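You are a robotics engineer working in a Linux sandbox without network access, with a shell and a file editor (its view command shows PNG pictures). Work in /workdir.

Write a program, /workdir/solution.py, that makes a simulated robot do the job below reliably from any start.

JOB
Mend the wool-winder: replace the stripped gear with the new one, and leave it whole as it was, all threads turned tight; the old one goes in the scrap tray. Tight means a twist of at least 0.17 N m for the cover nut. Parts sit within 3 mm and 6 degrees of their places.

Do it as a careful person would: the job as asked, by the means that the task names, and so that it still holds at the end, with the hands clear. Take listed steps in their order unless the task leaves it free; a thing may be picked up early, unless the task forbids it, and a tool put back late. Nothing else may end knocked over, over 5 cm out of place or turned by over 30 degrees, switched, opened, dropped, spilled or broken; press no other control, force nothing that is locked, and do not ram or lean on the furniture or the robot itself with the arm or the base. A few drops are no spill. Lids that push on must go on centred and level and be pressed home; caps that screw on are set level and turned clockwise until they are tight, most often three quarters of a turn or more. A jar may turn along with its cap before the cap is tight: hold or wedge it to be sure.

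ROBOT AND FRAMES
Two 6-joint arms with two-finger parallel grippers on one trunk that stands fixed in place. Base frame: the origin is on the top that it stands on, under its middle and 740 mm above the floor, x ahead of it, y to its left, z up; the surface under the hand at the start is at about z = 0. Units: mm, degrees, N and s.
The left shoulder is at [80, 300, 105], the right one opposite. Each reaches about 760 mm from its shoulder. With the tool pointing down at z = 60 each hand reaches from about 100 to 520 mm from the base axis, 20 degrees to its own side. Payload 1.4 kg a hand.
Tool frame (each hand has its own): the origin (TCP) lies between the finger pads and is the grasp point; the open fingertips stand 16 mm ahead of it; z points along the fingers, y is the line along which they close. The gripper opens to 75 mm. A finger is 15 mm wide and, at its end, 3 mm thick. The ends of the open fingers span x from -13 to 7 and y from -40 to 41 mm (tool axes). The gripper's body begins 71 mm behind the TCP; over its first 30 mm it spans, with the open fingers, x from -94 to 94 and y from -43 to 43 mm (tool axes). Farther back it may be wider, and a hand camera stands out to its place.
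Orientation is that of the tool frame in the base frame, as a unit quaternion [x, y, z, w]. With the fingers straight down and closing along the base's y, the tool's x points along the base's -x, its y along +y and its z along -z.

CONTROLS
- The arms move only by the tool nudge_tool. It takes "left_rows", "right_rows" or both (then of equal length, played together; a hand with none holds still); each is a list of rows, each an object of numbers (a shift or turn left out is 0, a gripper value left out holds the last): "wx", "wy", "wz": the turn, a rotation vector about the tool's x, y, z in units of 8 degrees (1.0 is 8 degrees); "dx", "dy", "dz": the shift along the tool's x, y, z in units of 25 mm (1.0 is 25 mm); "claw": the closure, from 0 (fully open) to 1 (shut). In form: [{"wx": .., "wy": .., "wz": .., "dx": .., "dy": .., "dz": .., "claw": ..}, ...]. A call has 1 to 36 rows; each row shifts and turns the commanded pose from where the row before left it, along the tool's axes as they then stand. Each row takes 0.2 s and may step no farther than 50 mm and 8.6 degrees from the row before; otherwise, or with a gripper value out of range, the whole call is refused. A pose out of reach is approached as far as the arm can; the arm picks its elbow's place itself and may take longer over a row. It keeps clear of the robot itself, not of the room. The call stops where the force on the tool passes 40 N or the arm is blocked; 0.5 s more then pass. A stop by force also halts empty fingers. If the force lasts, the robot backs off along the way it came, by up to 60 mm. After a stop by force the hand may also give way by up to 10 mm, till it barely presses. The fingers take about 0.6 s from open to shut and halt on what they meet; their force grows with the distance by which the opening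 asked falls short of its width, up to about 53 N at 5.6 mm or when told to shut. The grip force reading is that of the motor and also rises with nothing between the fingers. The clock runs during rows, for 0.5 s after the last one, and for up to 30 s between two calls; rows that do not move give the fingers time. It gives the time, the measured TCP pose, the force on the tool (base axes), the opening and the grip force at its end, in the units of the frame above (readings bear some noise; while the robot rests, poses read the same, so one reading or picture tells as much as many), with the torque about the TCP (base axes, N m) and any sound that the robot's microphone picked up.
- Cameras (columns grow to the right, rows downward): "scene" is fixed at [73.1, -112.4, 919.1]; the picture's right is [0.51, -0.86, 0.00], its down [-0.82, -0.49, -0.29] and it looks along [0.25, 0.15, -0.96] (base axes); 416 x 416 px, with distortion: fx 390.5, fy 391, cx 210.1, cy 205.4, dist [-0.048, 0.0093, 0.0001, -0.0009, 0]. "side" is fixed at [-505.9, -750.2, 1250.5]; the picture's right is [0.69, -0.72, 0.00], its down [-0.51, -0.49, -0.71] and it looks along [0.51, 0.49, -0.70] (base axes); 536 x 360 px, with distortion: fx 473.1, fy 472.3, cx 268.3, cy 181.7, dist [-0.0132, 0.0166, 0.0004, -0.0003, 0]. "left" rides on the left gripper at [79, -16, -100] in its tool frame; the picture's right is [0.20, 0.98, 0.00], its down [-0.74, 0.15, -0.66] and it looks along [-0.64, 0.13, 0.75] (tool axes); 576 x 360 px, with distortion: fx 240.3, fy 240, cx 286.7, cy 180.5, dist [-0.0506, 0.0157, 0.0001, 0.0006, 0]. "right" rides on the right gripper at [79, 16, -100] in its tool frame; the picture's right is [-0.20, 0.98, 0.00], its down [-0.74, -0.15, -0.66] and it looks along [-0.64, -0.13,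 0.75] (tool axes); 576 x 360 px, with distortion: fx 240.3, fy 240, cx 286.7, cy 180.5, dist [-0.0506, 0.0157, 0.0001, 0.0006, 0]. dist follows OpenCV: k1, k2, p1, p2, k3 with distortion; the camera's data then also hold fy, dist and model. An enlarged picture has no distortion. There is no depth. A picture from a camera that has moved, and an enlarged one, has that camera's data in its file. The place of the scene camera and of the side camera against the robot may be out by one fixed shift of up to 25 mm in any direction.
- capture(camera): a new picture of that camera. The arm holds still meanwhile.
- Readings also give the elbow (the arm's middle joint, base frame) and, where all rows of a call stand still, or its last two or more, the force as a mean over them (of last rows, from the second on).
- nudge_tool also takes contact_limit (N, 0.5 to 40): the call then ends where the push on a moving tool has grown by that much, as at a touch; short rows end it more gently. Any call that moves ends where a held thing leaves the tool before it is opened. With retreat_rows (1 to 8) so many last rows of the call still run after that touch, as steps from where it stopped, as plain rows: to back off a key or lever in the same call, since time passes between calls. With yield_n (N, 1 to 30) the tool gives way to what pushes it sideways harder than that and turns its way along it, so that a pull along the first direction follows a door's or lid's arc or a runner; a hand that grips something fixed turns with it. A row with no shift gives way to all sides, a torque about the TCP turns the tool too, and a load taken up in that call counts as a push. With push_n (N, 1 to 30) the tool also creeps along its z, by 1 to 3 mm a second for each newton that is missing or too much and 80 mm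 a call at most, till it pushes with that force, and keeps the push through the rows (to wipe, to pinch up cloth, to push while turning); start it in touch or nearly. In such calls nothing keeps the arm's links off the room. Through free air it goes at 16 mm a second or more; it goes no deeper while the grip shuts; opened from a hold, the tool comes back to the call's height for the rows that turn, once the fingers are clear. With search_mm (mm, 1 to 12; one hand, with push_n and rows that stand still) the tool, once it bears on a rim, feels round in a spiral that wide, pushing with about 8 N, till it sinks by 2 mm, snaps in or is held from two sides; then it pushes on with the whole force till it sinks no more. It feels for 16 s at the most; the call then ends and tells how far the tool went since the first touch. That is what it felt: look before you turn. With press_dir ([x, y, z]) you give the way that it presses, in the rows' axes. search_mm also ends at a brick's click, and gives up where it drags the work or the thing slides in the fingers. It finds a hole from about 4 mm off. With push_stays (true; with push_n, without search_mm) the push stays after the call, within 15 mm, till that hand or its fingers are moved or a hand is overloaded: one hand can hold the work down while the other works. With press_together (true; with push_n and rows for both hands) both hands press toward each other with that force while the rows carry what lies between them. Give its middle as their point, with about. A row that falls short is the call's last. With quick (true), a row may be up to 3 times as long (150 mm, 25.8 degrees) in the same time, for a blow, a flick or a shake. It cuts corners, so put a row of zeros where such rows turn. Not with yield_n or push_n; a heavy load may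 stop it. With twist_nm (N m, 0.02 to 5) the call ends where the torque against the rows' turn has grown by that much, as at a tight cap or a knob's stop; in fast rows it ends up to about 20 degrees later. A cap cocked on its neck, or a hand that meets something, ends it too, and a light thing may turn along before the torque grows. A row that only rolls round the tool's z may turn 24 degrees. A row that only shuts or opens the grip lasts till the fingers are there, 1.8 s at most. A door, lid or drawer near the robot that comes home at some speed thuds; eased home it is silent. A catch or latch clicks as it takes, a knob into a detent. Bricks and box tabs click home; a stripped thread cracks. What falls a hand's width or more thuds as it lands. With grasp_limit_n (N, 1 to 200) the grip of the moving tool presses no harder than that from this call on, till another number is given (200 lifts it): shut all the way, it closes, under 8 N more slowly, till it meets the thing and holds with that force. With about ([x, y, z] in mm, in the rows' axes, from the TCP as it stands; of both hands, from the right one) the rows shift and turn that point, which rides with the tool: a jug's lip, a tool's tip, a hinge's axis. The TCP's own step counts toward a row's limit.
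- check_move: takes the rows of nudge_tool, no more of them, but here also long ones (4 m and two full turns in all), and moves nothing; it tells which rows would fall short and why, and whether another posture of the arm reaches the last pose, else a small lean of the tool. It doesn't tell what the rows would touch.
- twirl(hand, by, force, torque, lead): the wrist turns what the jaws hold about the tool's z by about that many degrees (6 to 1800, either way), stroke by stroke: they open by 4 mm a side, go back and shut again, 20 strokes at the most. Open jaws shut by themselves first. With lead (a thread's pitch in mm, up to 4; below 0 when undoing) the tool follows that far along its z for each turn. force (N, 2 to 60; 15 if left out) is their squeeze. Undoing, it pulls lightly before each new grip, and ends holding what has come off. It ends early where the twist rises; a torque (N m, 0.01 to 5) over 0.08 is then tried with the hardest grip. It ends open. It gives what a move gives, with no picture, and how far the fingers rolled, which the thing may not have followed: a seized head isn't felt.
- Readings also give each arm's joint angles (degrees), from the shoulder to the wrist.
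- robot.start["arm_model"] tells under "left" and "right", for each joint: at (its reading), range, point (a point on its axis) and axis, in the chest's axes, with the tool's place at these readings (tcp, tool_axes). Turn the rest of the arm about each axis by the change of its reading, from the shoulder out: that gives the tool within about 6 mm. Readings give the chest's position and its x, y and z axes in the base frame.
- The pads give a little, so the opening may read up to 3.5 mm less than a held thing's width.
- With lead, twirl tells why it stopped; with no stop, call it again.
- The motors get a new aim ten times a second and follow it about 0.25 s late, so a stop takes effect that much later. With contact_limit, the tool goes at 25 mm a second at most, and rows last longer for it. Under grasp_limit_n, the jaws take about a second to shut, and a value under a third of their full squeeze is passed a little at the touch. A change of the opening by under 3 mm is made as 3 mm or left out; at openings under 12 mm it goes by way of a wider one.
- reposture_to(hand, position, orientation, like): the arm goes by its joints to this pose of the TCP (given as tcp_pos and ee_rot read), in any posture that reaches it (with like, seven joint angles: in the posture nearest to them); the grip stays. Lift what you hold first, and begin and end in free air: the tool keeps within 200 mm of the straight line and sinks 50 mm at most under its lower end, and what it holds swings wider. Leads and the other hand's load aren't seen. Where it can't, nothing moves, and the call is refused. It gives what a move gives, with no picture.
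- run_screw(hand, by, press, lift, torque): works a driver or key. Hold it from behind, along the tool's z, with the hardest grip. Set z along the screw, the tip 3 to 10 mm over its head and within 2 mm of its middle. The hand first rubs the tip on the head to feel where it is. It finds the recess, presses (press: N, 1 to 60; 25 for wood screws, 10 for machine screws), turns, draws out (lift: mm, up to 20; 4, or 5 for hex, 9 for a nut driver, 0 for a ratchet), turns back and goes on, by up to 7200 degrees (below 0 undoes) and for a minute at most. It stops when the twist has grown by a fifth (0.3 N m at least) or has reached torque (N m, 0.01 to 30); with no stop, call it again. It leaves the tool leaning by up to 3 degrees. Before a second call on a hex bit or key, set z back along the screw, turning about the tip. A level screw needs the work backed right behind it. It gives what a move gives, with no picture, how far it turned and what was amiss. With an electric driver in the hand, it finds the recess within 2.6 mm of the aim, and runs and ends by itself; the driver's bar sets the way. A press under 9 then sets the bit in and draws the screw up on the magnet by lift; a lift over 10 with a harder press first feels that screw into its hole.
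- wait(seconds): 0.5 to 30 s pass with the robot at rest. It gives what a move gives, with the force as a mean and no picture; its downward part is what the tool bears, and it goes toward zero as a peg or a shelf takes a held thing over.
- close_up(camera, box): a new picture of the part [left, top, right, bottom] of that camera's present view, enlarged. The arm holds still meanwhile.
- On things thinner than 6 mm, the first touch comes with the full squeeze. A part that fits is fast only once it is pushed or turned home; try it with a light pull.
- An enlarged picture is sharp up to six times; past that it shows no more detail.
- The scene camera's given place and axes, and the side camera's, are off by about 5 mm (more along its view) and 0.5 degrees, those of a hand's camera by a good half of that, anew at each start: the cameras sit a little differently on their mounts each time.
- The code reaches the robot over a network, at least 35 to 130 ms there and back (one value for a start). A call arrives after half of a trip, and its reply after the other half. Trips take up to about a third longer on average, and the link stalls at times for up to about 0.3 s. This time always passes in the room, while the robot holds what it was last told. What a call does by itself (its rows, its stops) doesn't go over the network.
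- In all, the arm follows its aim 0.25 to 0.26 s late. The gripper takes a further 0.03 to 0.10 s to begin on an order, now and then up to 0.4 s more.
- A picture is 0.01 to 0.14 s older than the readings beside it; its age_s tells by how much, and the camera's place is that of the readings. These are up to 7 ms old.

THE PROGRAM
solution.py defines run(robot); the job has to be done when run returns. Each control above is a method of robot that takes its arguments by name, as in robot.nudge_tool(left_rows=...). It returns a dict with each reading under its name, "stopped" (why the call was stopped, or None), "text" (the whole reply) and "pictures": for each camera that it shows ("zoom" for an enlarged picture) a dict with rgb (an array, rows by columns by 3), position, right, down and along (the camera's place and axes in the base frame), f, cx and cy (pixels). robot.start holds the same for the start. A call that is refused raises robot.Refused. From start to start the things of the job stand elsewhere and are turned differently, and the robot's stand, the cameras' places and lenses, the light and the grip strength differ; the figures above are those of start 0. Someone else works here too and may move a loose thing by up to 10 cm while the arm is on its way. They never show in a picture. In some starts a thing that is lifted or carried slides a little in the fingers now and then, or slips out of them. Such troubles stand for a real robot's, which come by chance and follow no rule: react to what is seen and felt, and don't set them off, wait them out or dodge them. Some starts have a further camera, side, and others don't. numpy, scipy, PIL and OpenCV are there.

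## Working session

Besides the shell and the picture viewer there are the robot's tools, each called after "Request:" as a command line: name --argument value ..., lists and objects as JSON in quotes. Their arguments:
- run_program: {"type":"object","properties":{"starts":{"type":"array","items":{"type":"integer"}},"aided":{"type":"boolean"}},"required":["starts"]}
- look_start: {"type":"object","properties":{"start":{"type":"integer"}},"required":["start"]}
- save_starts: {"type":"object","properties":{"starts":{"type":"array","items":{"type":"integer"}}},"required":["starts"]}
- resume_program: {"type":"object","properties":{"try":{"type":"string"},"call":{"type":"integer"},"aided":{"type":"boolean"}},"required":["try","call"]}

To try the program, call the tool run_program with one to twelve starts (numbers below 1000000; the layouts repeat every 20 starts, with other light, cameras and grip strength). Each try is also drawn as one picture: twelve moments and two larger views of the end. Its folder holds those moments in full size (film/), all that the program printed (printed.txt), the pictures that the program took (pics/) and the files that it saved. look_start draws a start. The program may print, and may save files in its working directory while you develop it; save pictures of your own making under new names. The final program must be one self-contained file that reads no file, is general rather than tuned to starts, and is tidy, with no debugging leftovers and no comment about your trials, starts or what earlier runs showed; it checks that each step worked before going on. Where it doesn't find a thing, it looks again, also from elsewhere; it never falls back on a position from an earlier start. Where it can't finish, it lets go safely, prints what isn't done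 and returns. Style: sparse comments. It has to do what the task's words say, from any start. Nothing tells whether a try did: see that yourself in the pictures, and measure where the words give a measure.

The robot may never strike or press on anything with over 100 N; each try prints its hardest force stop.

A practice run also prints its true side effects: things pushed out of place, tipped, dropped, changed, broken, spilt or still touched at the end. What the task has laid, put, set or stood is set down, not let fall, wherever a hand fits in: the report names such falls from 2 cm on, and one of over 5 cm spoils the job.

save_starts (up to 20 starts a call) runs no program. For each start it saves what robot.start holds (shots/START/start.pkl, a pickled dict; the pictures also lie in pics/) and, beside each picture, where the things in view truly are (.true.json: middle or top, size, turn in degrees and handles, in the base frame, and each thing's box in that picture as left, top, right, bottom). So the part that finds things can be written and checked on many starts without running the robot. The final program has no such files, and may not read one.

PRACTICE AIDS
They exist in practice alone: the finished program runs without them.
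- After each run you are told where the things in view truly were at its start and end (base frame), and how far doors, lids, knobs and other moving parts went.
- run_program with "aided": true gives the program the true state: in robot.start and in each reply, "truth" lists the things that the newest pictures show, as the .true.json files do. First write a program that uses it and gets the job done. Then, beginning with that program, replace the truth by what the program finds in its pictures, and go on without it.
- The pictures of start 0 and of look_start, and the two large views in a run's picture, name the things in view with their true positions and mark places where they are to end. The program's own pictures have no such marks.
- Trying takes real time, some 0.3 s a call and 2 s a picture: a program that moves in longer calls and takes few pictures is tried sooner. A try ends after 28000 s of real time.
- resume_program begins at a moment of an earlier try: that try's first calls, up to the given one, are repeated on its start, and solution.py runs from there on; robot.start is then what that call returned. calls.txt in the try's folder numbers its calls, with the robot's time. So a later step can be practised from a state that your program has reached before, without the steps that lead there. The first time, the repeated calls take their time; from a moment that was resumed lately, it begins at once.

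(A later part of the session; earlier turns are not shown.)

```bash
cd /workdir && cat src/i_job.py
```

```text
# ---------------------------------------------------------------- the job

class Job(Seeking):
    def __init__(self, robot):
        super().__init__(robot)
        self.span, self.unseen = (0, 0), 0

    def prepare(self):
        """Find the things in the scene camera, then learn the hands' cameras and the arms' errors."""
        self.scene_shift = None
        for arm in self.arms:
            arm.jaws(75)
        scene = self.scene()
        self.board, score = search(*scene, MARKS['board'], BOARD_TOP, (300, 0), (100, 200), range(-102, -77, 4), 8)
        say('   board %.2f' % score)
        if score < 0.2:
            raise Setback('the board is not to be seen')
        surveyed = self.survey(MARKS['base'] + MARKS['winder'], 0, range(-180, 180, 10), 12, scene)
        self.tray.T = self.survey(MARKS['tray'], BOARD_TOP, range(-180, 0, 12), 10, scene)
        self.new.T = self.survey(MARKS['new gear'], BOARD_TOP, [0], 5, scene)
        self.belief.set_winder(surveyed)
        for arm in self.arms:
            for y in (400, 340, 280):
                self.travel(arm, downward((230, y * np.sign(arm.foot[1]), 150), 0))
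                if arm.find_fingertips():
                    break
            else:
                raise Setback('a camera does not show its fingertips')
        for arm, x, back, roll in ((self.left, -40, 40, 0), (self.left, -90, 40, 45), (self.left, 40, 40, -45),
                                   (self.right, 60, 110, 0), (self.right, 100, 70, -50)):
            self.make_way_for(arm)
            for T in self.viewpoints(arm, put(self.belief.winder(), (x, 0, 0)), back, 155, [roll]):
                self.travel(arm, T)
                fit, centre, _ = self.fit_winder(arm, roll == 0)
                if fit:
                    self.belief.update(arm, fit, centre)
                elif roll == 0:
                    raise Setback('the winder is not to be seen')
        self.rest(self.right)
        shift = self.scene_shift = frame((self.belief.winder() - surveyed)[:3, 3])
        self.board, self.tray.T, self.new.T = shift @ self.board, shift @ self.tray.T, shift @ self.new.T

    def hold_poses(self, arm, spots, hands):
        """Poses in which the shut hand bears on the winder: (merit, room from the other hand, pose, tip)."""
        points = np.vstack([put(self.pose_of(part), part.skin) for part in self.parts] + [put(self.board, LEAFLET)])
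        others, found = np.vstack([put(T, hand_skin(75)) for T in hands]), []
        for (rank, spot), lean, swing, roll in product(enumerate(put(self.belief.winder(), spots)), range(20, 61, 10),
                                                       range(-60, 61, 20), range(-100, 101, 25)):
            R = turn((0, 0, arm.azimuth(spot) + swing)) @ turn((0, -lean, 0)) @ downward(spot, roll - swing)[:3, :3]
            tip = np.r_[np.clip(-30 * R[2, :2], (-4, -2.5), (5, 2.5)), 16]
            T = frame(spot - R @ tip, R)
            room = self.clearance(others, [T, raised(T, 20)], 0, most=50)
            ease = min(1, (room - 5) / 25)
            if ease > 0.2:
                ease = min(ease, (self.clearance(points, [raised(T, 12), raised(T, 30)], 0) - 3) / 5)
            if ease > 0.2:
                higher = points[points[:, 2] > spot[2] + 3]
                ease = min(ease, self.clearance(higher, [raised(T, -4), raised(T, 4)], 0) / 10)
            if ease > 0.2:
                ease = min(ease, (min(arm.slack(T, 0), arm.slack(raised(T, 30), 0)) - 2) / 8)
            if ease > 0.2:
                found.append((ease * (1.2 - lean / 100 - abs(swing) / 1000 - rank / 6), room, T, tip))
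        return sorted(found, key=lambda item: -item[0])

    def allowed_together(self, hold, grasp):
        """Whether the robot lets its hands come as near each other as that."""
        closer = frame(4 * unit((grasp - hold)[:3, 3]) - (0, 0, 3)) @ hold
        right = self.right.rows(self.right.line(self.right.pose(), closer, 150, 40), split=False)
        left = self.left.rows([raised(grasp, -2)], split=False)
        still = [{'dz': 0.0}]
        reply = self.robot.check_move(left_rows=still * len(right) + left, right_rows=right + still)
        say('   check', len(right), reply['text'][:300].replace('\n', ' | '))
        return f'row {len(right)}' not in reply['text'] and f'row {len(right) + 1}' not in reply['text']

    def hold_down(self, spots, grasp):
        """The right hand presses the winder to the board."""
        arm, winder, least = self.right, self.belief.winder(), 0
        arm.jaws(0, 20)
        for _, room, T, tip in self.hold_poses(arm, spots, [grasp, raised(grasp, 26), self.left.pose()]):
            if room > least:
                say('   hold', room, brief(T), put(inv(winder) @ T, tip))
                if self.allowed_together(T, grasp):
                    break
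                least = min(room + 2, 49)
        else:
            raise Setback('there is no room to hold the winder down')
        for height in (70, 25):
            self.travel(arm, arm.leaned(raised(self.belief.winder() @ inv(winder) @ T, height)))
            self.sight_winder(arm)
        T = self.belief.winder() @ inv(winder) @ T
        arm.go(raised(T, 6))
        arm.settle(raised(T, 6), 0.8)
        if abs(arm.lower(T, 7)) > 5:
            raise Setback('the right hand has missed the winder')
        T = arm.pose()
        for force in (8, 16, 24):
            arm.bear(T, -force, tip)

    def pull_off(self, part, spots):
        if part.holder != 'winder':
            return
        arm, other, seated = self.left, self.right, self.pose_of(part)
        self.make_way_for(arm)
        grasps = self.grasps(arm, part, [seated])
        grasp = min(grasps[:len(grasps) * 3 // 4 + 1], key=lambda G: put(G, hand_skin(75))[:, 0].max())
        arm.jaws(self.opening(part.width))
        self.travel(arm, arm.leaned(backed(seated @ grasp, part.standoff(grasp))))
        if not self.sight_winder(arm) or norm((self.pose_of(part) - seated)[:3, 3]) > 10:
            raise Setback('the winder is not where it was')
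        self.hold_down(spots, seated @ grasp)
        self.seize(arm, part, grasp)
        T, arm.heard = arm.pose(), ''
        for force in range(4, 45, 4):
            if not other.strain or other.force[2] < 7:
                raise Setback('the right hand does not hold the winder down')
            arm.bear(T, force)
            if 'pop' in arm.heard or (arm.pose() - T)[2, 3] > 7 or arm.force[2] < -28:
                break
        if 'pop' not in arm.heard and arm.force[2] < -5:
            raise Setback(f'the {part.name} does not come off')
        arm.strain = None
        arm.go(raised(T, 22), 4)
        tell(self, 'base', part.name)
        other.draw_off()
        self.rest(other)
        self.check_grip(arm)
        self.set_down(arm, self.parking(arm))

    def lift_off(self, part, shared=False):
        if part.holder != 'winder':
            return
        arm = self.left
        self.make_way_for(arm)
        self.seize(arm, part, self.grasps(arm, part, [self.pose_of(part)])[0])
        if not self.lift(arm, part.peg + 6 - part.seat[2, 3]):
            raise Setback(f'the {part.name} sticks')
        self.check_grip(arm)
        self.set_down(arm, self.parking(arm, shared))

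    def sight_tray(self, arm):
        view, tray = arm.look()[0], self.tray
        T, score = search(view, arm.camera(), MARKS['tray'], BOARD_TOP, tray.T[:2, 3], (120, 120),
                          yaw_of(tray.T) + np.arange(-30, 31, 10), 8, self.screens(arm.camera(), [tray]))
        say('   tray', '%.2f' % score, brief(T), 'was', brief(tray.T))
        if score > 0.3:
            tray.T = T
        return score > 0.3

    def find_tray(self, arm):
        for T in self.viewpoints(arm, self.tray.T[:3, 3], -10, 115, (0, 60, -60, 105, -105))[:2]:
            self.travel(arm, T)
            if self.sight_tray(arm):
                return
        self.tray.T = self.survey(MARKS['tray'], BOARD_TOP, range(-180, 0, 12), 10)
        raise Setback('the scrap tray is not where it was')

    def scrap(self, part):
        arm = self.right
        if self.in_tray(part):
            return
        self.make_way_for(arm)
        self.find_tray(arm)
        self.pick_up(arm, part)
        places = [flat(*self.tray.T[:2, 3], BOARD_TOP + 4, yaw) for yaw in range(0, 360, 15)]
        place = self.easiest(arm, part, [(T, [T @ inv(part.T)]) for T in places])[0]
        self.travel(arm, raised(place @ inv(part.T), 32))
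        if not self.sight_tray(arm) or norm((self.tray.T - place)[:2, 3]) > 12:
            raise Setback('the scrap tray is not where it was')
        self.set_down(arm, place)
        if not self.in_tray(part):
            raise Setback(f'the {part.name} is not in the scrap tray')

    def check_seat(self, part):
        arm = self.left
        if not (self.sight_winder(arm) and self.sight(arm, part, (1.5, 1.5, 2, 1, 1, 4)) and self.seated(part)):
            raise Setback(f'the {part.name} is not in its seat')
        tell(self, 'base', part.name)
        part.settle()

    def lay_on(self, part):
        if part.holder == 'winder' and self.seated(part):
            return part.settle()
        arm = self.left
        self.lift_off(part)
        self.pick_up(arm, part, self.belief.winder() @ part.seat if part.period == 360 else None)
        seats = [part.seat @ flat(0, 0, 0, yaw) for yaw in range(0, 360, part.period)]
        self.slip_on(arm, self.easiest(arm, part, [(S, [self.belief.winder() @ S @ inv(part.T)]) for S in seats])[0])
        self.let_go(arm, 'winder')
        self.check_seat(part)

    def press_on(self, part):
        arm = self.left
        if part.holder == 'winder':
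            self.seize(arm, part, self.grasps(arm, part, [self.pose_of(part)])[0])
            T, arm.heard = arm.pose(), ''
        else:
            self.pick_up(arm, part, self.belief.winder() @ part.seat)
            T, arm.heard = self.slip_on(arm, part.seat), ''
        for force in range(4, 41, 4):
            home = 'snap' in arm.heard
            arm.bear(raised(T, (arm.pose() - T)[2, 3]), -force)
            if home or arm.force[2] > 30:
                break
        arm.relax()
        self.let_go(arm, 'winder')
        self.check_seat(part)

    def nut_grasp(self, nut, yaw, rise=None):
        rise = np.clip(nut.T[2, 3] - NUT_FOOT, 0, THREAD) if rise is None else rise
        return downward(put(self.belief.winder() @ nut.seat @ nut.grasp(0), (0, 0, -rise)), yaw)

    def plan_strokes(self, nut, around=None):
        """Find the tool's yaws between which the hand can turn a nut: the widest span, or that around a yaw."""
        arm, points, spans = self.left, self.obstacles(self.left, [nut]), [[]]
        points = points[points[:, 2] > NUT_FOOT + 1]
        for yaw in arm.azimuth(put(self.belief.winder(), nut.seat[:3, 3])) + np.arange(-120, 121, 4):
            poses, width = [self.nut_grasp(nut, yaw, rise) for rise in (0, THREAD)], nut.width + 8
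            if self.clearance(points, poses[:1], width) > 6 and min(arm.slack(T, width) for T in poses) > 3.5:
                spans[-1].append(yaw)
            else:
                spans.append([])
        spans = [span for span in spans if len(span) > 7 and (around is None or span[0] < around < span[-1])]
        if not spans:
            raise Setback('the hand has no room to turn the cover nut')
        widest = max(spans, key=len)
        self.span, self.unseen = (widest[0], widest[-1]), 0
        say('   span %.0f %.0f' % self.span)

    def grip_nut(self, nut, sense, firm):
        """Take a new grip, from which the hand can turn a nut farthest one way; gives its pose and that angle."""
        arm = self.left
        arm.jaws(nut.width + 8)
        if self.unseen > 450:
            self.sight_winder(arm)
            self.plan_strokes(nut, np.mean(self.span))
        first, last = self.span[::sense]
        T = self.nut_grasp(nut, first)
        arm.go(T)
        arm.settle(T, 0.8, 2)
        first = np.mean(self.span) + wrap(tool_yaw(arm.pose()) - np.mean(self.span))
        T = self.nut_grasp(nut, first)
        if norm((arm.pose() - T)[:3, 3]) > 4 or abs(last - first) < 15:
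            raise Setback('the hand does not get round the cover nut')
        self.grip(arm, nut, nut.width, 200 if firm else 25)
        return T, last - first

    def turn_nut(self, nut, T, by, push=0.0, **options):
        """Turn the gripped nut from the tool's pose T along its thread; gives the last pose aimed at."""
        arm, stud = self.left, frame(put(self.belief.winder(), nut.seat[:3, 3]))
        poses = [stud @ flat(0, 0, PITCH * angle / 360, angle) @ inv(stud) @ T
                 for angle in np.linspace(0, by, int(abs(by) / 8.2) + 2)[1:]]
        arm.follow([arm.bearing(P, np.array([0, 0, -push])) for P in poses] if push else poses, T, **options)
        turned = by / 2 + wrap(tool_yaw(arm.pose()) - tool_yaw(T) - by / 2)
        nut.T = nut.T @ flat(0, 0, PITCH * turned / 360, turned)
        self.unseen += abs(turned) + 450 * (norm((arm.pose() - poses[-1])[:2, 3]) > 2.5)
        say('   turned %.0f of %.0f rise %.2f' % (turned, by, nut.T[2, 3] - NUT_FOOT), (arm.pose() - poses[-1])[:3, 3], arm.force, arm.torque, arm.width)
        return poses[-1]

    def nut_comes_off(self, nut, T):
        """Try to lift the nut from the tool's pose T; the camera tells whether the winder stays behind."""
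        arm, start, on_stud = self.left, self.left.pose(), nut.T
        self.assign(nut, arm, start @ inv(T) @ self.pose_of(nut))
        if self.lift(arm, 11):
            fit = self.fit_winder(arm)[0]
            say('   lifted', fit and (arm.camera() @ fit.T @ nut.seat)[2, 3] - NUT_FOOT, arm.force)
            if (arm.camera() @ fit.T @ nut.seat)[2, 3] < NUT_FOOT + 5 if fit else arm.force[2] > -3:
                return True
            arm.go(start, 2)
        self.assign(nut, 'winder', self.belief.winder() @ on_stud)
        return False

    def unscrew(self, nut):
        if nut.holder != 'winder':
            return
        arm, turned, tried = self.left, 0, -360
        nut.T = nut.seat @ flat(0, 0, np.clip(nut.T[2, 3] - NUT_FOOT, 0, THREAD), yaw_of(nut.T))
        self.make_way_for(arm)
        self.plan_strokes(nut)
        self.approach(arm, nut, inv(self.pose_of(nut)) @ self.nut_grasp(nut, np.mean(self.span)), nut.width)
        self.plan_strokes(nut, np.mean(self.span))
        (T, by), nut.fast = self.grip_nut(nut, 1, True), False
        while turned < 12 * 360:
            stiff = turned > 0 and arm.torque[2] < -0.18
            if (stiff or nut.T[2, 3] > NUT_FOOT + THREAD - 0.1) and turned > tried + 200:
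                if self.nut_comes_off(nut, T):
                    break
                tried = turned
            if turned:
                T, by = self.grip_nut(nut, 1, stiff)
            T, turned = self.turn_nut(nut, T, by), turned + by
            nut.T[2, 3] = min(nut.T[2, 3], NUT_FOOT + THREAD)
        else:
            raise Setback('the cover nut does not come off')
        arm.jaws(0, 40)
        self.check_grip(arm)
        self.set_down(arm, self.parking(arm))

    def tighten(self, nut, idle):
        """Creep on till the twist, less what the wrist reads when idle, is well over the one asked."""
        arm, felt = self.left, [0, 0]
        T, by = self.grip_nut(nut, -1, True)
        for step in range(int(-by / 2.5)):
            T = self.turn_nut(nut, T, -2.5)
            felt.append(arm.torque[2] - idle)
            if np.mean(felt[-3:]) > 1.5 * TIGHT:
                return True
            if step > 10 and np.mean(felt[-3:]) < 0.4 * TIGHT or step > 24:
                break
        return False

    def screw_on(self, nut):
        if nut.fast and nut.holder == 'winder' and self.seated(nut):
            return nut.settle()
        arm, idle, turned = self.left, [], 0
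        self.unscrew(nut)
        self.pick_up(arm, nut)
        self.plan_strokes(nut)
        seat = nut.seat @ flat(0, 0, 0, self.span[1] - 4 - tool_yaw(self.belief.winder() @ nut.seat @ inv(nut.T)))
        T = self.slip_on(arm, seat)
        self.plan_strokes(nut, np.mean(self.span))
        T, by = raised(T, (arm.pose() - T)[2, 3]), -np.ptp(self.span) - wrap(tool_yaw(T) - self.span[1])
        self.assign(nut, 'winder', self.belief.winder() @ raised(seat, THREAD))
        while not nut.fast:
            if turned > 12 * 360:
                raise Setback('the cover nut does not get tight')
            if turned:
                T, by = self.grip_nut(nut, -1, False)
            self.turn_nut(nut, T, by, 3.0 * (turned < 400), twist_nm=0.13)
            turned -= by
            if not arm.stopped and arm.torque[2] < 0.18:
                idle.append(arm.torque[2])
            else:
                nut.fast = self.tighten(nut, np.median(idle or [0.05]))
        nut.T[2, 3], nut.lost = NUT_FOOT, True
        arm.jaws(nut.width + 8)
        arm.go(raised(arm.pose(), 26))
        self.check_seat(nut)

    def withdraw(self):
        for arm in self.arms:
            self.rest(arm)

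    def abandon(self):
        """Lower what is still held till it meets something, and let it go."""
        for arm in self.arms:
            if arm.held and not arm.emptied():
                arm.lower(raised(arm.pose(), -arm.lowest(arm.pose(), arm.held)), 10)
            if arm.held:
                self.let_go(arm, None)

    def attempt(self, step, things=(), remedy=None, tries=8):
        """Do a step; after a setback, apply the remedy and try anew."""
        for count in range(tries):
            try:
                if count and remedy:
                    remedy()
                say('=====', step.__name__, getattr(things[0], 'name', '') if things else '', 'n', self.robot.n, 't %.0f' % self.robot.t, time.strftime('%H:%M:%S'))
                step(*things)
                self.headroom = self.leeway = 0
                checkpoint(self, step.__name__)
                return True
            except (Setback, self.robot.Refused, ArithmeticError, ValueError, IndexError) as trouble:
                print('Setback:', trouble)
                say('SETBACK', trouble, '' if isinstance(trouble, Setback) else __import__('traceback').format_exc()); tell(self, *[p.name for p in self.parts if p.lost or p in things or p is self.base]); checkpoint(self, 'setback')
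        return False

    def plan(self):
        return [('find the things', self.prepare),
                ('take the cone off', self.pull_off, self.cone, [(112, -8, 19.7)]),
                ('take the hand wheel off', self.pull_off, self.wheel, [(47, 0, NUT_FOOT), (76, 0, NUT_FOOT + 18)]),
                *[('undo a cover nut', self.unscrew, nut) for nut in self.nuts],
                ('take the cover off', self.lift_off, self.cover),
                ('take the stripped gear out', self.lift_off, self.old, True),
                ('put it in the scrap tray', self.scrap, self.old),
                ('fit the new gear', self.lay_on, self.new),
                ('put the cover on', self.lay_on, self.cover),
                *[('screw a cover nut tight', self.screw_on, nut) for nut in self.nuts],
                ('press the hand wheel on', self.press_on, self.wheel),
                ('press the cone on', self.press_on, self.cone)]

    def work(self, steps):
        while steps and self.attempt(steps[0][1], steps[0][2:], self.recover):
            steps.pop(0)
        if steps:
            print('Not done:', '; '.join(step[0] for step in steps))
            if not self.attempt(self.free_hands, tries=2):
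                self.attempt(self.abandon, tries=2)
        self.attempt(self.withdraw, (), self.free_hands, 3)


def run(robot):
    job = Job(robot)
    job.work(job.plan())
```

```bash
cd /workdir && cat src/g_bench.py src/h_handling.py
```

```text
# ---------------------------------------------------------------- the bench

class Part:
    """T is its pose in the frame of its holder: the winder, an arm or, with None, the bench.

    holds: the heights and widths at which it can be gripped, the usual one first. It goes onto a peg that ends
    at the height peg, and looks the same after a turn by period. It counts as lost till it is seen to rest well.
    """

    def __init__(self, name, solids, seat=np.eye(4), holds=((0, 0),), peg=0.0, period=360):
        self.name, self.solids, self.seat, self.holds, self.width = name, solids, seat, holds, holds[0][1]
        self.peg, self.period, self.holder, self.T, self.lost, self.fast = peg, period, 'winder', seat, False, False
        self.skin, self.hulls = skin_of(solids), [planes_of(solid.points) for solid in solids]
        self.height, self.half = self.skin[:, 2].max(), np.abs(self.skin[:, :2]).max(0)
        self.long, self.look = self.half[0] > 2 * self.half[1], solids[0].look
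        self.yaws = (90, 270) if self.long else range(0, 360, 10)
        self.phases = (0, -period / 3, period / 3) if period < 360 else (0,)
        self.model = [(solid, np.eye(4)) for solid in solids]
        plain = [solid for solid in solids if solid.look == self.look]
        self.chunks, body = [chunk for solid in plain for chunk in solid.chunks], skin_of(plain)
        inner, top = (0.85 * body + 0.15 * body.mean(0))[::len(body) // 50 + 1], body[0, 2]
        self.marks = [(self.look, True, inner), (self.look, False, outline(*self.half + 6 + top / 2, top / 2, 24))]
        self.marks += [('black', True, outline(3, 12, 16, 12) + (HANDLE_X, 0, 0))] * int(self.long)
        self.reversal = frame((0, 0, top), turn((180, 0, 0)))

    def grasp(self, yaw, pitch=0, height=None):
        at = flat(HANDLE_X * self.long, 0, self.holds[0][0] if height is None else height, yaw)
        return at @ frame(R=turn((0, pitch, 0))) @ downward((0, 0, 10), 0)

    def standoff(self, grasp):
        """How far back from a grasp the fingertips are clear of the part."""
        return max(26, 24 - put(inv(grasp), self.skin)[:, 2].min())

    def settle(self):
        """Note that it is in its seat."""
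        self.T, self.lost = self.seat @ flat(0, 0, 0, yaw_of(inv(self.seat) @ self.T)), False


class Bench:
    """Where everything is, and the looks that keep it known."""

    def __init__(self, robot):
        self.robot, self.belief = robot, Belief()
        self.left, self.right = self.arms = [Arm(robot, self.belief, name) for name in ('left', 'right')]
        self.left.other, self.right.other = self.right, self.left
        self.base, self.tray = Part('base', BASE), Part('scrap tray', TRAY)
        self.cover = Part('cover', COVER, flat(np.mean(STUD_X), 0, COVER_FOOT), [(12.5, 9.5)], HUB_TOP)
        self.nuts = [Part('cover nut', NUT, flat(x, 0, NUT_FOOT), [(11, 24), (7, 24)], STUD_TOP, 36) for x in STUD_X]
        self.wheel = Part('hand wheel', WHEEL, flat(DRIVE_X, 0, 46.4), [(7.5, 53.5)], HUB_TOP)
        self.cone = Part('cone', CONE, flat(SPINDLE_X, 0, 46.4), [(38, 30)], HUB_TOP)
        self.old, self.new = (Part(name, solids, flat(IDLER_X, 0, 20, 7.5), [(17.6, 15.5), (8, 35)], PIN_TOP, 15)
                              for name, solids in (('stripped gear', OLD_GEAR), ('new gear', NEW_GEAR)))
        self.parts = [self.base, self.cover, *self.nuts, self.wheel, self.cone, self.old, self.new, self.tray]
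        self.new.holder = self.tray.holder = None
        self.board, self.leeway = flat(0, 0, -999), 0

    def pose_of(self, part):
        if part.holder is None:
            return part.T
        return (self.belief.winder() if part.holder == 'winder' else part.holder.pose()) @ part.T

    def middle_of(self, part):
        return put(self.pose_of(part), (0, 0, part.height / 2))

    def assign(self, part, holder, T=None):
        """Note the part's holder, and its pose in the base frame if that has changed."""
        T = self.pose_of(part) if T is None else T
        for arm in self.arms:
            arm.held = part if arm is holder else None if arm.held is part else arm.held
        part.holder, part.T = holder, np.eye(4)
        part.T = inv(self.pose_of(part)) @ T

    def off_seat(self, part):
        """How far a part is beside its seat and over it, and how much it leans."""
        T = inv(self.belief.winder() @ part.seat) @ self.pose_of(part)
        beside = norm(T[:2, 3]) + part.long * part.half[0] * abs(T[1, 0])
        return beside, T[2, 3], tilt_of(T)

    def seated(self, part):
        beside, over, lean = self.off_seat(part)
        say('   seat %.1f %.1f %.1f' % (beside, over, lean))
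        return max(beside, over) < 2.8 and lean < 4

    def on_peg(self, part):
        beside, over, lean = self.off_seat(part)
        return beside < 6 and lean < 12 and part.seat[2, 3] + over < part.peg - 0.5

    def in_tray(self, part):
        T = inv(self.tray.T) @ self.pose_of(part)
        return part.holder is None and (np.abs(put(T, part.skin)) < (50, 42.5, 30)).all()

    def on_board(self, points):
        return (np.abs(put(inv(self.board), points)[..., :2]) < (372, 142)).all(-1)

    def obstacles(self, arm, skip=(), other_hand=True):
        points = [put(self.pose_of(part), part.skin) for part in self.parts
                  if part not in skip and part.holder is not arm]
        points += [arm.other.skin()] * other_hand
        return np.vstack(points + [put(self.board, LEAFLET + (0, self.leeway, 0))])

    @staticmethod
    def clearance(points, poses, width, load=None, most=20.0):
        """How near the hand, and a part that it holds, comes to the points."""
        hulls, least = [solid.pieces[0] for solid in hand_solids(round(width))], most
        for T in poses:
            local = (points - T[:3, 3]) @ T[:3, :3]
            near = local[local[:, 2] < 16 + most]
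            near = near[(np.abs(near[:, :2]) < (100 + most, 70 + most)).all(1)]
            least = min(least, gap_to(hulls, near))
            if load:
                near = put(inv(load.T), local)
                least = min(least, gap_to(load.hulls, near[near[:, 2] > -most]))
        return least

    def screens(self, camera, parts):
        """All that may hide the parts from a camera, in that camera's frame."""
        back = inv(camera)
        found = [(solid, back @ self.pose_of(part)) for part in self.parts if part not in parts
                 for solid in part.solids]
        return found + [(solid, back @ arm.pose()) for arm in self.arms for solid in finger_solids(round(arm.width))]

    def fit_winder(self, arm, rough=False):
        """The winder's fit in the hand's camera or None, the point where it is surest, and the whole view."""
        winder = self.belief.winder()
        parts = [part for part in self.parts if part.holder == 'winder']
        solids = [(solid, part.T) for part in parts for solid in part.solids]
        centre = np.clip(put(inv(winder), arm.pose()[:3, 3]), (-110, -40, 40), (110, 40, 40))
        views = arm.look([(put(winder, (x, 0, 30)), 100) for x in (-95, -10, 85)])
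        screens, fits = self.screens(arm.camera(), parts), []
        for span in (0, 20, 130)[rough:]:
            guess = inv(arm.camera()) @ winder
            if span:
                found, _ = search(views[0], arm.camera(), MARKS['base'], 0, winder[:2, 3], (span, span),
                                  yaw_of(winder) + np.linspace(-1, 1, 13) * (6 + span / 4), 3 + span / 20)
                guess = Fit(views[:1], solids, inv(arm.camera()) @ found, [10, 10, 10, 5, 5, 5], screens, centre,
                            (16, 8, 3)).T
            fits.append(Fit(views, solids, guess, [3, 3, 3, 1, 1, 1], screens, centre, (5, 2, 1)))
            if fits[-1].match > 0.6:
                break
        fit = max(fits, key=lambda fit: fit.match + 0.03 * (fit is fits[0]))
        say('   winder tries' * (len(fits) > 1), ['%.2f' % f.match for f in fits], fit.count, skip=len(fits) < 2)
        good = fit.count > 150 and (fit.match > 0.45 or fit.match > 0.3 and fit.match_of(fit.outline) > 0.65)
        return fit if good else None, centre, views[0]

    def sight_winder(self, arm, rough=False):
        """Bring the belief up to date from the hand's camera; False if that doesn't show the winder."""
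        fit, centre, view = self.fit_winder(arm, rough)
        if fit:
            self.belief.update(arm, fit, centre)
            self.look_round(arm, view)
        return fit is not None

    def sight(self, arm, part, sigma=(3, 3, 3, 0.7, 0.7, 5)):
        """Bring a part's pose up to date from enlarged views; False if it isn't near where it was thought."""
        T, middle = self.pose_of(part), part.height / 2
        spots = [(x, 0, 5) for x in (-80, 0, 80)] if part.long else [(0, 0, middle)]
        views = arm.look([(put(T, spot), 10 + 2 * np.hypot(part.half[1], middle)) for spot in spots], False)
        thought, screens = inv(arm.camera()) @ T, self.screens(arm.camera(), [part])
        intact = 0.72 if part is self.old else 1

        def best(offsets, sigma, reaches):
            guesses = [thought @ twist(v) @ flat(0, 0, 0, yaw) for v, yaw in product(offsets, part.phases)]
            fits = [Fit(views, part.model, guess, sigma, screens, (0, 0, middle), reaches[first:])
                    for guess, first in product(guesses, range(1 + part.long))]
            return max(fits, key=lambda fit: fit.match + 0.03 * (fit is fits[0]))

        fit = best(np.zeros((1, 6)), sigma, (4, 1.8, 0.8))
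        if fit.match < 0.66 * intact:
            offsets = 4 * np.vstack([np.eye(6)[:4], -np.eye(6)[:4]])
            wide = best(offsets, np.maximum(sigma, (4, 4, 3, 3, 3, 4)), (6, 2.5, 0.8))
            say('   wide %.2f %.2f' % (fit.match, wide.match))
            fit = wide if wide.match > fit.match + 0.1 else fit
        say('   sight', self.robot.n, part.name, '%.2f' % fit.match, fit.count, untwist(inv(T) @ arm.camera() @ fit.T), brief(arm.camera() @ fit.T))
        keep_fit(self, arm, part, fit)
        seen = fit.match > 0.45 * intact and fit.count > 15
        if seen:
            self.assign(part, part.holder, arm.camera() @ fit.T)
        return seen

    def marks_near(self, arm, part, view, span):
        yaws = yaw_of(part.T) + (np.linspace(-1, 1, 13) * (6 + span / 3) if part.long else np.zeros(1))
        return search(view, arm.camera(), part.marks, BOARD_TOP * self.on_board(part.T[:3, 3]), part.T[:2, 3],
                      (span, span), yaws, 4, self.screens(arm.camera(), [part]))

    def spot(self, arm, part, view, span):
        """Seek a loose part in the hand's view, that far round its last place."""
        last, (found, score) = part.T, self.marks_near(arm, part, view, span)
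        say('   spot', part.name, span, '%.2f' % score, brief(found), 'was', brief(last))
        guesses = [found, last] if norm((found - last)[:2, 3]) < 10 else [found]
        if part.long:
            guesses = guesses[::-1] + [found @ flat(0, 0, 0, yaw) for yaw in (-8, 8, -16, 16)]
        for guess in guesses if score > 0.21 + span / 1500 else []:
            part.T = guess
            if self.sight(arm, part, (5, 5, 5, 1, 1, 8)):
                return True
        part.T = last
        return False

    def look_round(self, arm, view):
        """Seek anew the loose parts that the view ought to show and doesn't."""
        for part in self.parts:
            if part.holder is None and not part.lost and part is not self.tray:
                P = put(inv(arm.camera()) @ part.T, [(0, 0, part.height / 2)])
                if (P[0, 2] > 50 and view.inside(view.project(P), 25)[0]
                        and not any(hidden(solid, inv(T)[:3, 3], put(inv(T), P), 8)[0]
                                    for solid, T in self.screens(arm.camera(), [part]))
                        and self.marks_near(arm, part, view, 8)[1] < 0.2):
                    self.spot(arm, part, view, 120)

    def sheet(self, view, camera, part, point):
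        """A view made ready for seeking a part's shape. Pale parts have much the colour of the table."""
        screens = self.screens(camera, [part])
        colours = colour_map(view, part.look, screens)
        if part.look in ('cream', 'white', 'metal'):
            rays = view.rays(np.indices(view.size).T.reshape(-1, 2)) @ camera[:3, :3].T
            spots = camera[:3, 3] + rays * (BOARD_TOP - camera[2, 3]) / np.minimum(rays[:, 2:], -0.01)
            colours[~self.on_board(spots).reshape(colours.shape)] = 0.3
        return Sheet(view, camera, screens, colours, point, part.half[1] / 10)


# ---------------------------------------------------------------- handling

class Handling(Bench):
    """Ways, grasps and free places, and taking up and setting down."""

    def __init__(self, robot):
        super().__init__(robot)
        self.headroom, self.blocked = 0, []

    def way(self, arm, start, goal):
        """Poses of a way that goes up as little as clears everything, across and down."""
        points = self.obstacles(arm)
        least = max(T[2, 3] + max(0, 24 + self.headroom - arm.lowest(T, arm.held)) for T in (start, goal))
        if not arm.held and norm((goal - start)[:2, 3]) > 60:
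            least = max(least, 110)
        for height, aside in product(np.arange(least, 260, 8), (0, 90)):
            ends = []
            for T in (start, goal):
                over = arm.leaned(raised(T, height - T[2, 3]))
                if aside and norm((T - arm.other.pose())[:3, 3]) < 250:
                    ends.append([raised(T, 20), arm.leaned(frame((0, aside * np.sign(arm.foot[1]), 20)) @ over)])
                else:
                    ends.append([T, over])
            first, last = ends[0][1], ends[1][1]
            across = arm.line(first, last, 12)
            if (min(arm.off_shoulder(T, arm.width) for T in across) > 0
                    and self.clearance(points, across, arm.width, arm.held, 40) > 7 + self.headroom / 2
                    and self.clearance(arm.other.skin(), across[2:-2], arm.width) > 15
                    and all(self.clearance(arm.other.skin() if A is start or A is goal else points, arm.line(A, B, 12),
                                           arm.width, arm.held) > 4 for A, B in ends)):
                if arm.held and not aside and not self.headroom:
                    low = self.sagging(arm, [first] + arm.line(first, last, 20), points, start, goal)
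                    return arm.through([start, low[0]]) + low[1:] + arm.through([low[-1], goal])
                return arm.through([start, *ends[0], *ends[1][::-1], goal])
        raise Setback('there is no free way')

    def sagging(self, arm, poses, points, start, goal):
        """The poses of a carry, each as low as is clear, with gentle slopes between them."""
        needs = []
        for T in poses:
            while (arm.lowest(T, arm.held) > 30 and arm.off_shoulder(raised(T, -6), arm.width) > 8
                   and self.clearance(points, [raised(T, -6)], arm.width, arm.held) > 16):
< truncated lines 263-264 >
...  needs.append(T[2, 3])
        needs[0], needs[-1] = max(needs[0], start[2, 3]), max(needs[-1], goal[2, 3])
        spots = np.array([T[:2, 3] for T in poses])
        heights = (needs - 0.7 * np.maximum(norm(spots[:, None] - spots, axis=2) - 20, 0)).max(1)
        return [raised(T, z - T[2, 3]) for T, z in zip(poses, heights)]

    def travel(self, arm, goal):
        start = arm.pose()
        near = norm((goal - start)[:2, 3]) < 15 and norm(turn_of(inv(start) @ goal)) < 10
        poses = arm.line(start, goal) if near else self.way(arm, start, goal)
        if not arm.follow([arm.leaned(T) for T in poses[:-1]] + [goal]) or norm((arm.pose() - goal)[:3, 3]) > 12:
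            self.headroom = 20
            raise Setback('the hand was stopped on its way')

    def rest(self, arm, inward=False):
        side, (x, y, yaw) = np.sign(arm.foot[1]), (270, 150, -35) if inward else (210, 490, 50)
        self.travel(arm, downward((x, side * y, 150 + 10 * inward), side * yaw))

    def make_way_for(self, arm):
        if abs(arm.other.pose()[1, 3]) < 470 or arm.other.pose()[2, 3] < 140:
            self.rest(arm.other)

    def viewpoints(self, arm, point, back, z, rolls):
        points = self.obstacles(arm, other_hand=False)
        poses = [downward(put(flat(point[0], point[1], z, yaw), (-back, 0, 0)), yaw)
                 for yaw in arm.azimuth(point) + np.array(rolls)]
        return [T for T in map(arm.leaned, poses) if norm(T[:2, 3] - arm.foot) > 110 and arm.slack(T, arm.width) > 2
                and self.clearance(points, [T], arm.width, arm.held) > 6]

    @staticmethod
    def reaches(arm, T):
        return 100 < norm(T[:2, 3] - arm.foot) < 465

    @staticmethod
    def opening(width):
        return min(75, width + (14 if width < 20 else 20))

    def ease(self, arm, T, width, points):
        """How well the open hand gets to a pose and back from it: 1 with room to spare, below 0 not at all."""
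        room = self.clearance(points, [backed(T, mm) for mm in (0, 12, 25)], self.opening(width))
        slack = min(arm.slack(raised(T, mm), self.opening(width)) for mm in (0, 20))
        return min(1, (room - 1.5) / 8, (slack - 2) / 6)

    def easiest(self, arm, part, options):
        """Of the options, each with the tool's poses that it calls for, those that serve, the best first."""
        points, found = self.obstacles(arm, [part]), []
        for option, poses in options:
            ease = min(self.ease(arm, T, part.width, points) for T in poses)
            roll = max(abs(wrap(tool_yaw(T) - arm.azimuth(T[:3, 3]))) for T in poses)
            if ease > 0:
                found.append((ease - roll / 1000, option))
        if not found:
            part.lost = part.holder is not arm
            raise Setback(f'the hand has no room at the {part.name}')
        return [option for _, option in sorted(found, key=lambda item: -item[0])]

    def grasps(self, arm, part, places):
        """The grasps, in the part's frame, that serve at all these poses of it."""
        return self.easiest(arm, part, [(grasp, [T @ grasp for T in places]) for grasp in map(part.grasp, part.yaws)])

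    def free_places(self, part, near, more, users):
        """Poses where the part stands clear of all else and in the users' reach, the handiest first.

        They lie on the board or, for the parts that show up on wood, on the table just beyond its left end.
        """
        def cells(points):
            index = np.clip(np.round(points[..., 1::-1] / 4 + (37, 130)), 0, (74, 225)).astype(int)
            return index[..., 0], index[..., 1]

        back, surface, empty = inv(self.board), np.zeros((75, 226), np.uint8), np.ones((75, 226), np.uint8)
        surface[4:-4, 39:-4] = 1
        surface[4:-4, 1:35] = part in (self.wheel, self.cover, *self.nuts)
        for other, T in [(other, self.pose_of(other)) for other in self.parts if other is not part] + list(more):
            empty[cells(put(back @ T, other.skin))] = 0
        inside, free = (4 * cv2.distanceTransform(area, cv2.DIST_L2, 5) for area in (surface, empty))
        spots = np.array([(x, y, -BOARD_TOP * (x < -370)) for x in range(-504, 361, 12) for y in range(-132, 133, 12)])
        radii = np.array([norm(put(self.board, spots)[:, :2] - user.foot, axis=1) for user in users])
        in_reach = ((radii > 170) & (radii < 458)).all(0)
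        spots, stretch = spots[in_reach], np.maximum(radii.max(0)[in_reach] - 420, 0)
        rim, found = part.skin[part.skin[:, 2] < 3][::3], []
        wanted = {self.cone: 65, self.cover: 25}.get(part, 40)
        for swing in range(-90, 91, 15) if part.long else [0]:
            yaw = yaw_of(back @ self.pose_of(part)) + swing
            under = cells(spots[:, None] + rim @ turn((0, 0, yaw)).T)
            room, edge = free[under].min(1), inside[under].min(1)
            cost = norm(put(self.board, spots)[:, :2] - near, axis=1) + 6 * np.maximum(wanted - room, 0)
            cost += 4 * (np.maximum(25 - edge, 0) + stretch) - spots[:, 2] * (40 if part.long else 10) + abs(swing) / 3
            found += [(cost[k], self.board @ flat(*spots[k], yaw)) for k in np.flatnonzero((room > 14) & (edge > 5))]
        return [T for _, T in sorted(found, key=lambda item: item[0])]

    def roomy_place(self, part, near, users, kept):
        """The handiest free place at which each user's hand has room, or None."""
        points = [np.vstack([self.obstacles(arm, [part], False)] + [put(T, other.skin) for other, T in kept])
                  for arm in users]
        may_turn = part.period < 360 or (part.lost and not part.long)

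        def handiest(arm, around, T):
            grasp, width = (inv(part.T), arm.gripped) if part.holder is arm else (part.grasp(90), part.width)
            turns = [arm.azimuth(T[:3, 3]) + roll - tool_yaw(T @ grasp) for roll in (0, 70, -70)]
            options = [T @ flat(0, 0, 0, yaw) for yaw in turns] if may_turn else [T]
            return max(((self.ease(arm, P @ grasp, width, around), P) for P in options), key=lambda item: item[0])

        best, best_ease = None, 0
        for rank, T in enumerate(self.free_places(part, near, kept, users)):
            found = [handiest(arm, around, T) for arm, around in zip(users, points)]
            if min(ease for ease, _ in found) > best_ease:
                best, best_ease = found[0][1], min(ease for ease, _ in found)
            if best_ease > max(0, 0.999 - rank / 100):
                break
        return best

    def parking(self, arm, shared=False):
        """A place for what the arm holds that leaves room for the cover and for passing the gears between the arms."""
        part, kept = arm.held, list(self.blocked)
        if tilt_of(part.T) < 160:
            return self.righting(arm)
        if not shared and part not in (self.old, self.new) and self.new.holder != 'winder':
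            place = self.roomy_place(self.new, (250, -40), self.arms, kept)
            kept += [(self.wheel, place)] * (place is not None)
        if self.cover.holder == self.old.holder == 'winder':
            place = self.roomy_place(self.cover, self.belief.winder()[:2, 3], [self.left], kept)
            kept += [(self.cover, place)] * (place is not None)
        for count in range(len(kept), -1, -1):
            place = self.roomy_place(part, self.pose_of(part)[:2, 3], [arm] + [arm.other] * shared, kept[:count])
            if place is not None:
                return place
        raise Setback(f'there is no room for the {part.name}')

    def righting(self, arm):
        """A place for a part held askew: such that it tips upright if the hand can lean so far, else lying handier."""
        part, points, options = arm.held, self.obstacles(arm), []
        steepest, lying = 30 if part in (self.cone, *self.nuts) else 64, 148 if part is self.wheel else 92
        for pitch in range(-54, 55, 3):
            T = frame(R=turn((0, pitch, 0))) @ downward((0, 0, 0), 0)
            body, tilt = put(T @ part.T, part.skin), tilt_of(T @ part.T)
            T = frame(-np.r_[body.mean(0)[:2], body[:, 2].min()]) @ T
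            if arm.lowest(T) > 2.5:
                options.append((tilt if tilt < steepest else 90 + abs(tilt - lying), T))
        near = arm.foot + 290 * unit(arm.pose()[:2, 3] - arm.foot)
        places = self.free_places(part, near, self.blocked, [arm])[:150:8]
        for (cost, T), place, roll in product(sorted(options, key=lambda item: item[0]), places, (0, 60, -60, 95, -95)):
            tool = flat(*place[:3, 3], arm.azimuth(place[:3, 3]) + roll) @ T
            outward = (tool @ part.T)[:2, 2] @ unit(place[:2, 3] - arm.foot)
            if ((cost < 90 or outward < 0.2) and self.clearance(points, [tool], arm.width, part) > 14
                    and self.ease(arm, tool, arm.gripped, points) > 0.6):
                say('   righting', cost, roll, brief(tool), 'part tilt %.0f' % tilt_of(tool @ part.T))
                return tool @ part.T
        raise Setback(f'there is no room for the {part.name}')

    def locate(self, arm, part):
        arm.jaws(75)
        for T in self.viewpoints(arm, part.T[:3, 3], 40, 130, (0, 60, -60, 105, -105))[:2]:
            self.travel(arm, T)
            view = arm.look()[0]
            if self.spot(arm, part, view, 16) or self.spot(arm, part, view, 130):
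                return self.look_round(arm, view)
        part.lost = True
        raise Setback(f'the {part.name} is not to be seen')

    def approach(self, arm, part, grasp, width):
        """Bring the open fingers round a part, by sight."""
        arm.jaws(self.opening(width))
        for _ in range(2):
            thought = self.pose_of(part)
            self.travel(arm, arm.leaned(backed(thought @ grasp, part.standoff(grasp))))
            if part.lost:
                self.sight(arm, part, (3, 3, 3, 4, 4, 5))
            elif not (self.sight_winder(arm) if part.holder == 'winder' else self.sight(arm, part)):
                raise Setback(f'the {part.name} is not where it was')
            if norm((self.pose_of(part) - thought)[:3, 3]) < 6:
                break
        T = self.pose_of(part) @ grasp
        self.travel(arm, arm.leaned(backed(T, part.standoff(grasp) - 5)))
        for _ in range(3):
            arm.go(T, 4, contact_limit=8)
            if (arm.pose() - T)[2, 3] < 3:
                break
        else:
            part.lost = True
            raise Setback(f'the hand does not get down to the {part.name}')
        if not arm.stopped:
            arm.settle(T)
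        say('   at grasp', untwist(inv(T) @ arm.pose()), arm.force)

    @staticmethod
    def grip(arm, part, width, force):
        arm.jaws(0, force)
        arm.gripped = arm.width
        if abs(arm.width - width) > 3.5:
            say('   width', arm.width)
            part.lost = True
            raise Setback(f'the fingers have missed the {part.name}')

    def seize(self, arm, part, grasp, width=None):
        self.approach(arm, part, grasp, width or part.width)
        self.grip(arm, part, width or part.width, 40)
        self.assign(part, arm)
        part.T[1, 3] -= put(part.T, grasp[:3, 3])[1]

    def sight_held(self, arm):
        return self.sight(arm, arm.held, (1.2, 1.2, 1.2, 1, 1, 4)) or self.sight(arm, arm.held, (5, 5, 5, 8, 8, 8))

    def check_grip(self, arm):
        if not self.sight_held(arm):
            self.headroom = 20
            raise Setback(f'the {arm.held.name} has shifted in the fingers')

    @staticmethod
    def lift(arm, mm):
        """Raise the hand gently; if something holds it back, it returns."""
        start = arm.pose()
        if any(arm.go(arm.leaned(raised(start, mm)), 2, contact_limit=8) for _ in range(3)):
            return True
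        arm.go(start, 2)
        return False

    def pick_up(self, arm, part, place=None):
        """Take a loose part; if it lies too far off, the other arm fetches it first."""
        if not self.reaches(arm, part.T):
            if not self.reaches(arm.other, part.T):
                part.lost = True
                raise Setback(f'the {part.name} is out of reach')
            self.pick_up(arm.other, part)
            self.set_down(arm.other, self.parking(arm.other, True))
        self.make_way_for(arm)
        self.locate(arm, part)
        if not self.reaches(arm, part.T) and self.reaches(arm.other, part.T):
            raise Setback(f'the {part.name} lies too far off')
        self.seize(arm, part, self.grasps(arm, part, [part.T] + [place] * (place is not None))[0])
        arm.go(raised(arm.pose(), 16))
        self.check_grip(arm)

    def let_go(self, arm, holder):
        part, grasp = arm.held, inv(arm.held.T)
        self.assign(part, holder)
        part.lost, self.blocked = True, []
        arm.jaws(self.opening(arm.gripped))
        arm.go(arm.leaned(backed(arm.pose(), part.standoff(grasp))))

    def set_down(self, arm, place):
        part = arm.held
        self.blocked.append((part, place))
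        self.travel(arm, raised(place @ inv(part.T), 18 + self.headroom))
        unsure = not self.sight_held(arm)
        T = place @ inv(part.T)
        self.travel(arm, raised(T, 11 + self.headroom))
        if not -11 < arm.lower(T, 14) < 9 + 15 * unsure:
            raise Setback(f'the {part.name} does not come to stand at its place')
        self.let_go(arm, None)
        if not self.sight(arm, part) or tilt_of(part.T) > 8:
            raise Setback(f'the {part.name} does not stand upright yet')
        part.lost = False
        tell(self, part.name, cam=arm.name)

    def offer(self, arm, seat):
        """Bring the held part square over its peg, by sight; gives the tool's pose for its seat."""
        part = arm.held
        for height in [HUB_TOP + 12] + [part.peg + 2.5] * 4:
            over = raised(seat, height - seat[2, 3])
            goal = arm.leaned(self.belief.winder() @ over @ inv(part.T))
            self.travel(arm, goal)
            arm.settle(goal, 0.3)
            if not self.sight_winder(arm):
                raise Setback('the winder is not to be seen')
            self.check_grip(arm)
            miss = untwist(inv(self.belief.winder() @ over) @ self.pose_of(part))
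            say('   offer', height, miss)
            if height < HUB_TOP + 12 and norm(miss[:2]) + np.radians(abs(miss[5])) * part.half[0] / 2 < 0.7:
                break
        return self.belief.winder() @ seat @ inv(part.T)

    def slip_on(self, arm, seat):
        """Lower the held part onto its peg, a loose one all the way; gives the tool's pose for its seat."""
        part = arm.held
        loose, peg = part in (self.new, self.cover), part.peg - seat[2, 3]
        for _ in range(3):
            T = self.offer(arm, seat)
            if arm.lower(T, 2) < (4 if loose else peg - 1.5) or loose and arm.feel_down(T, 4):
                return T
            if not self.lift(arm, max(3, peg + 4 - (arm.pose() - T)[2, 3])):
                break
        raise Setback(f'the {part.name} does not go onto its peg')
```

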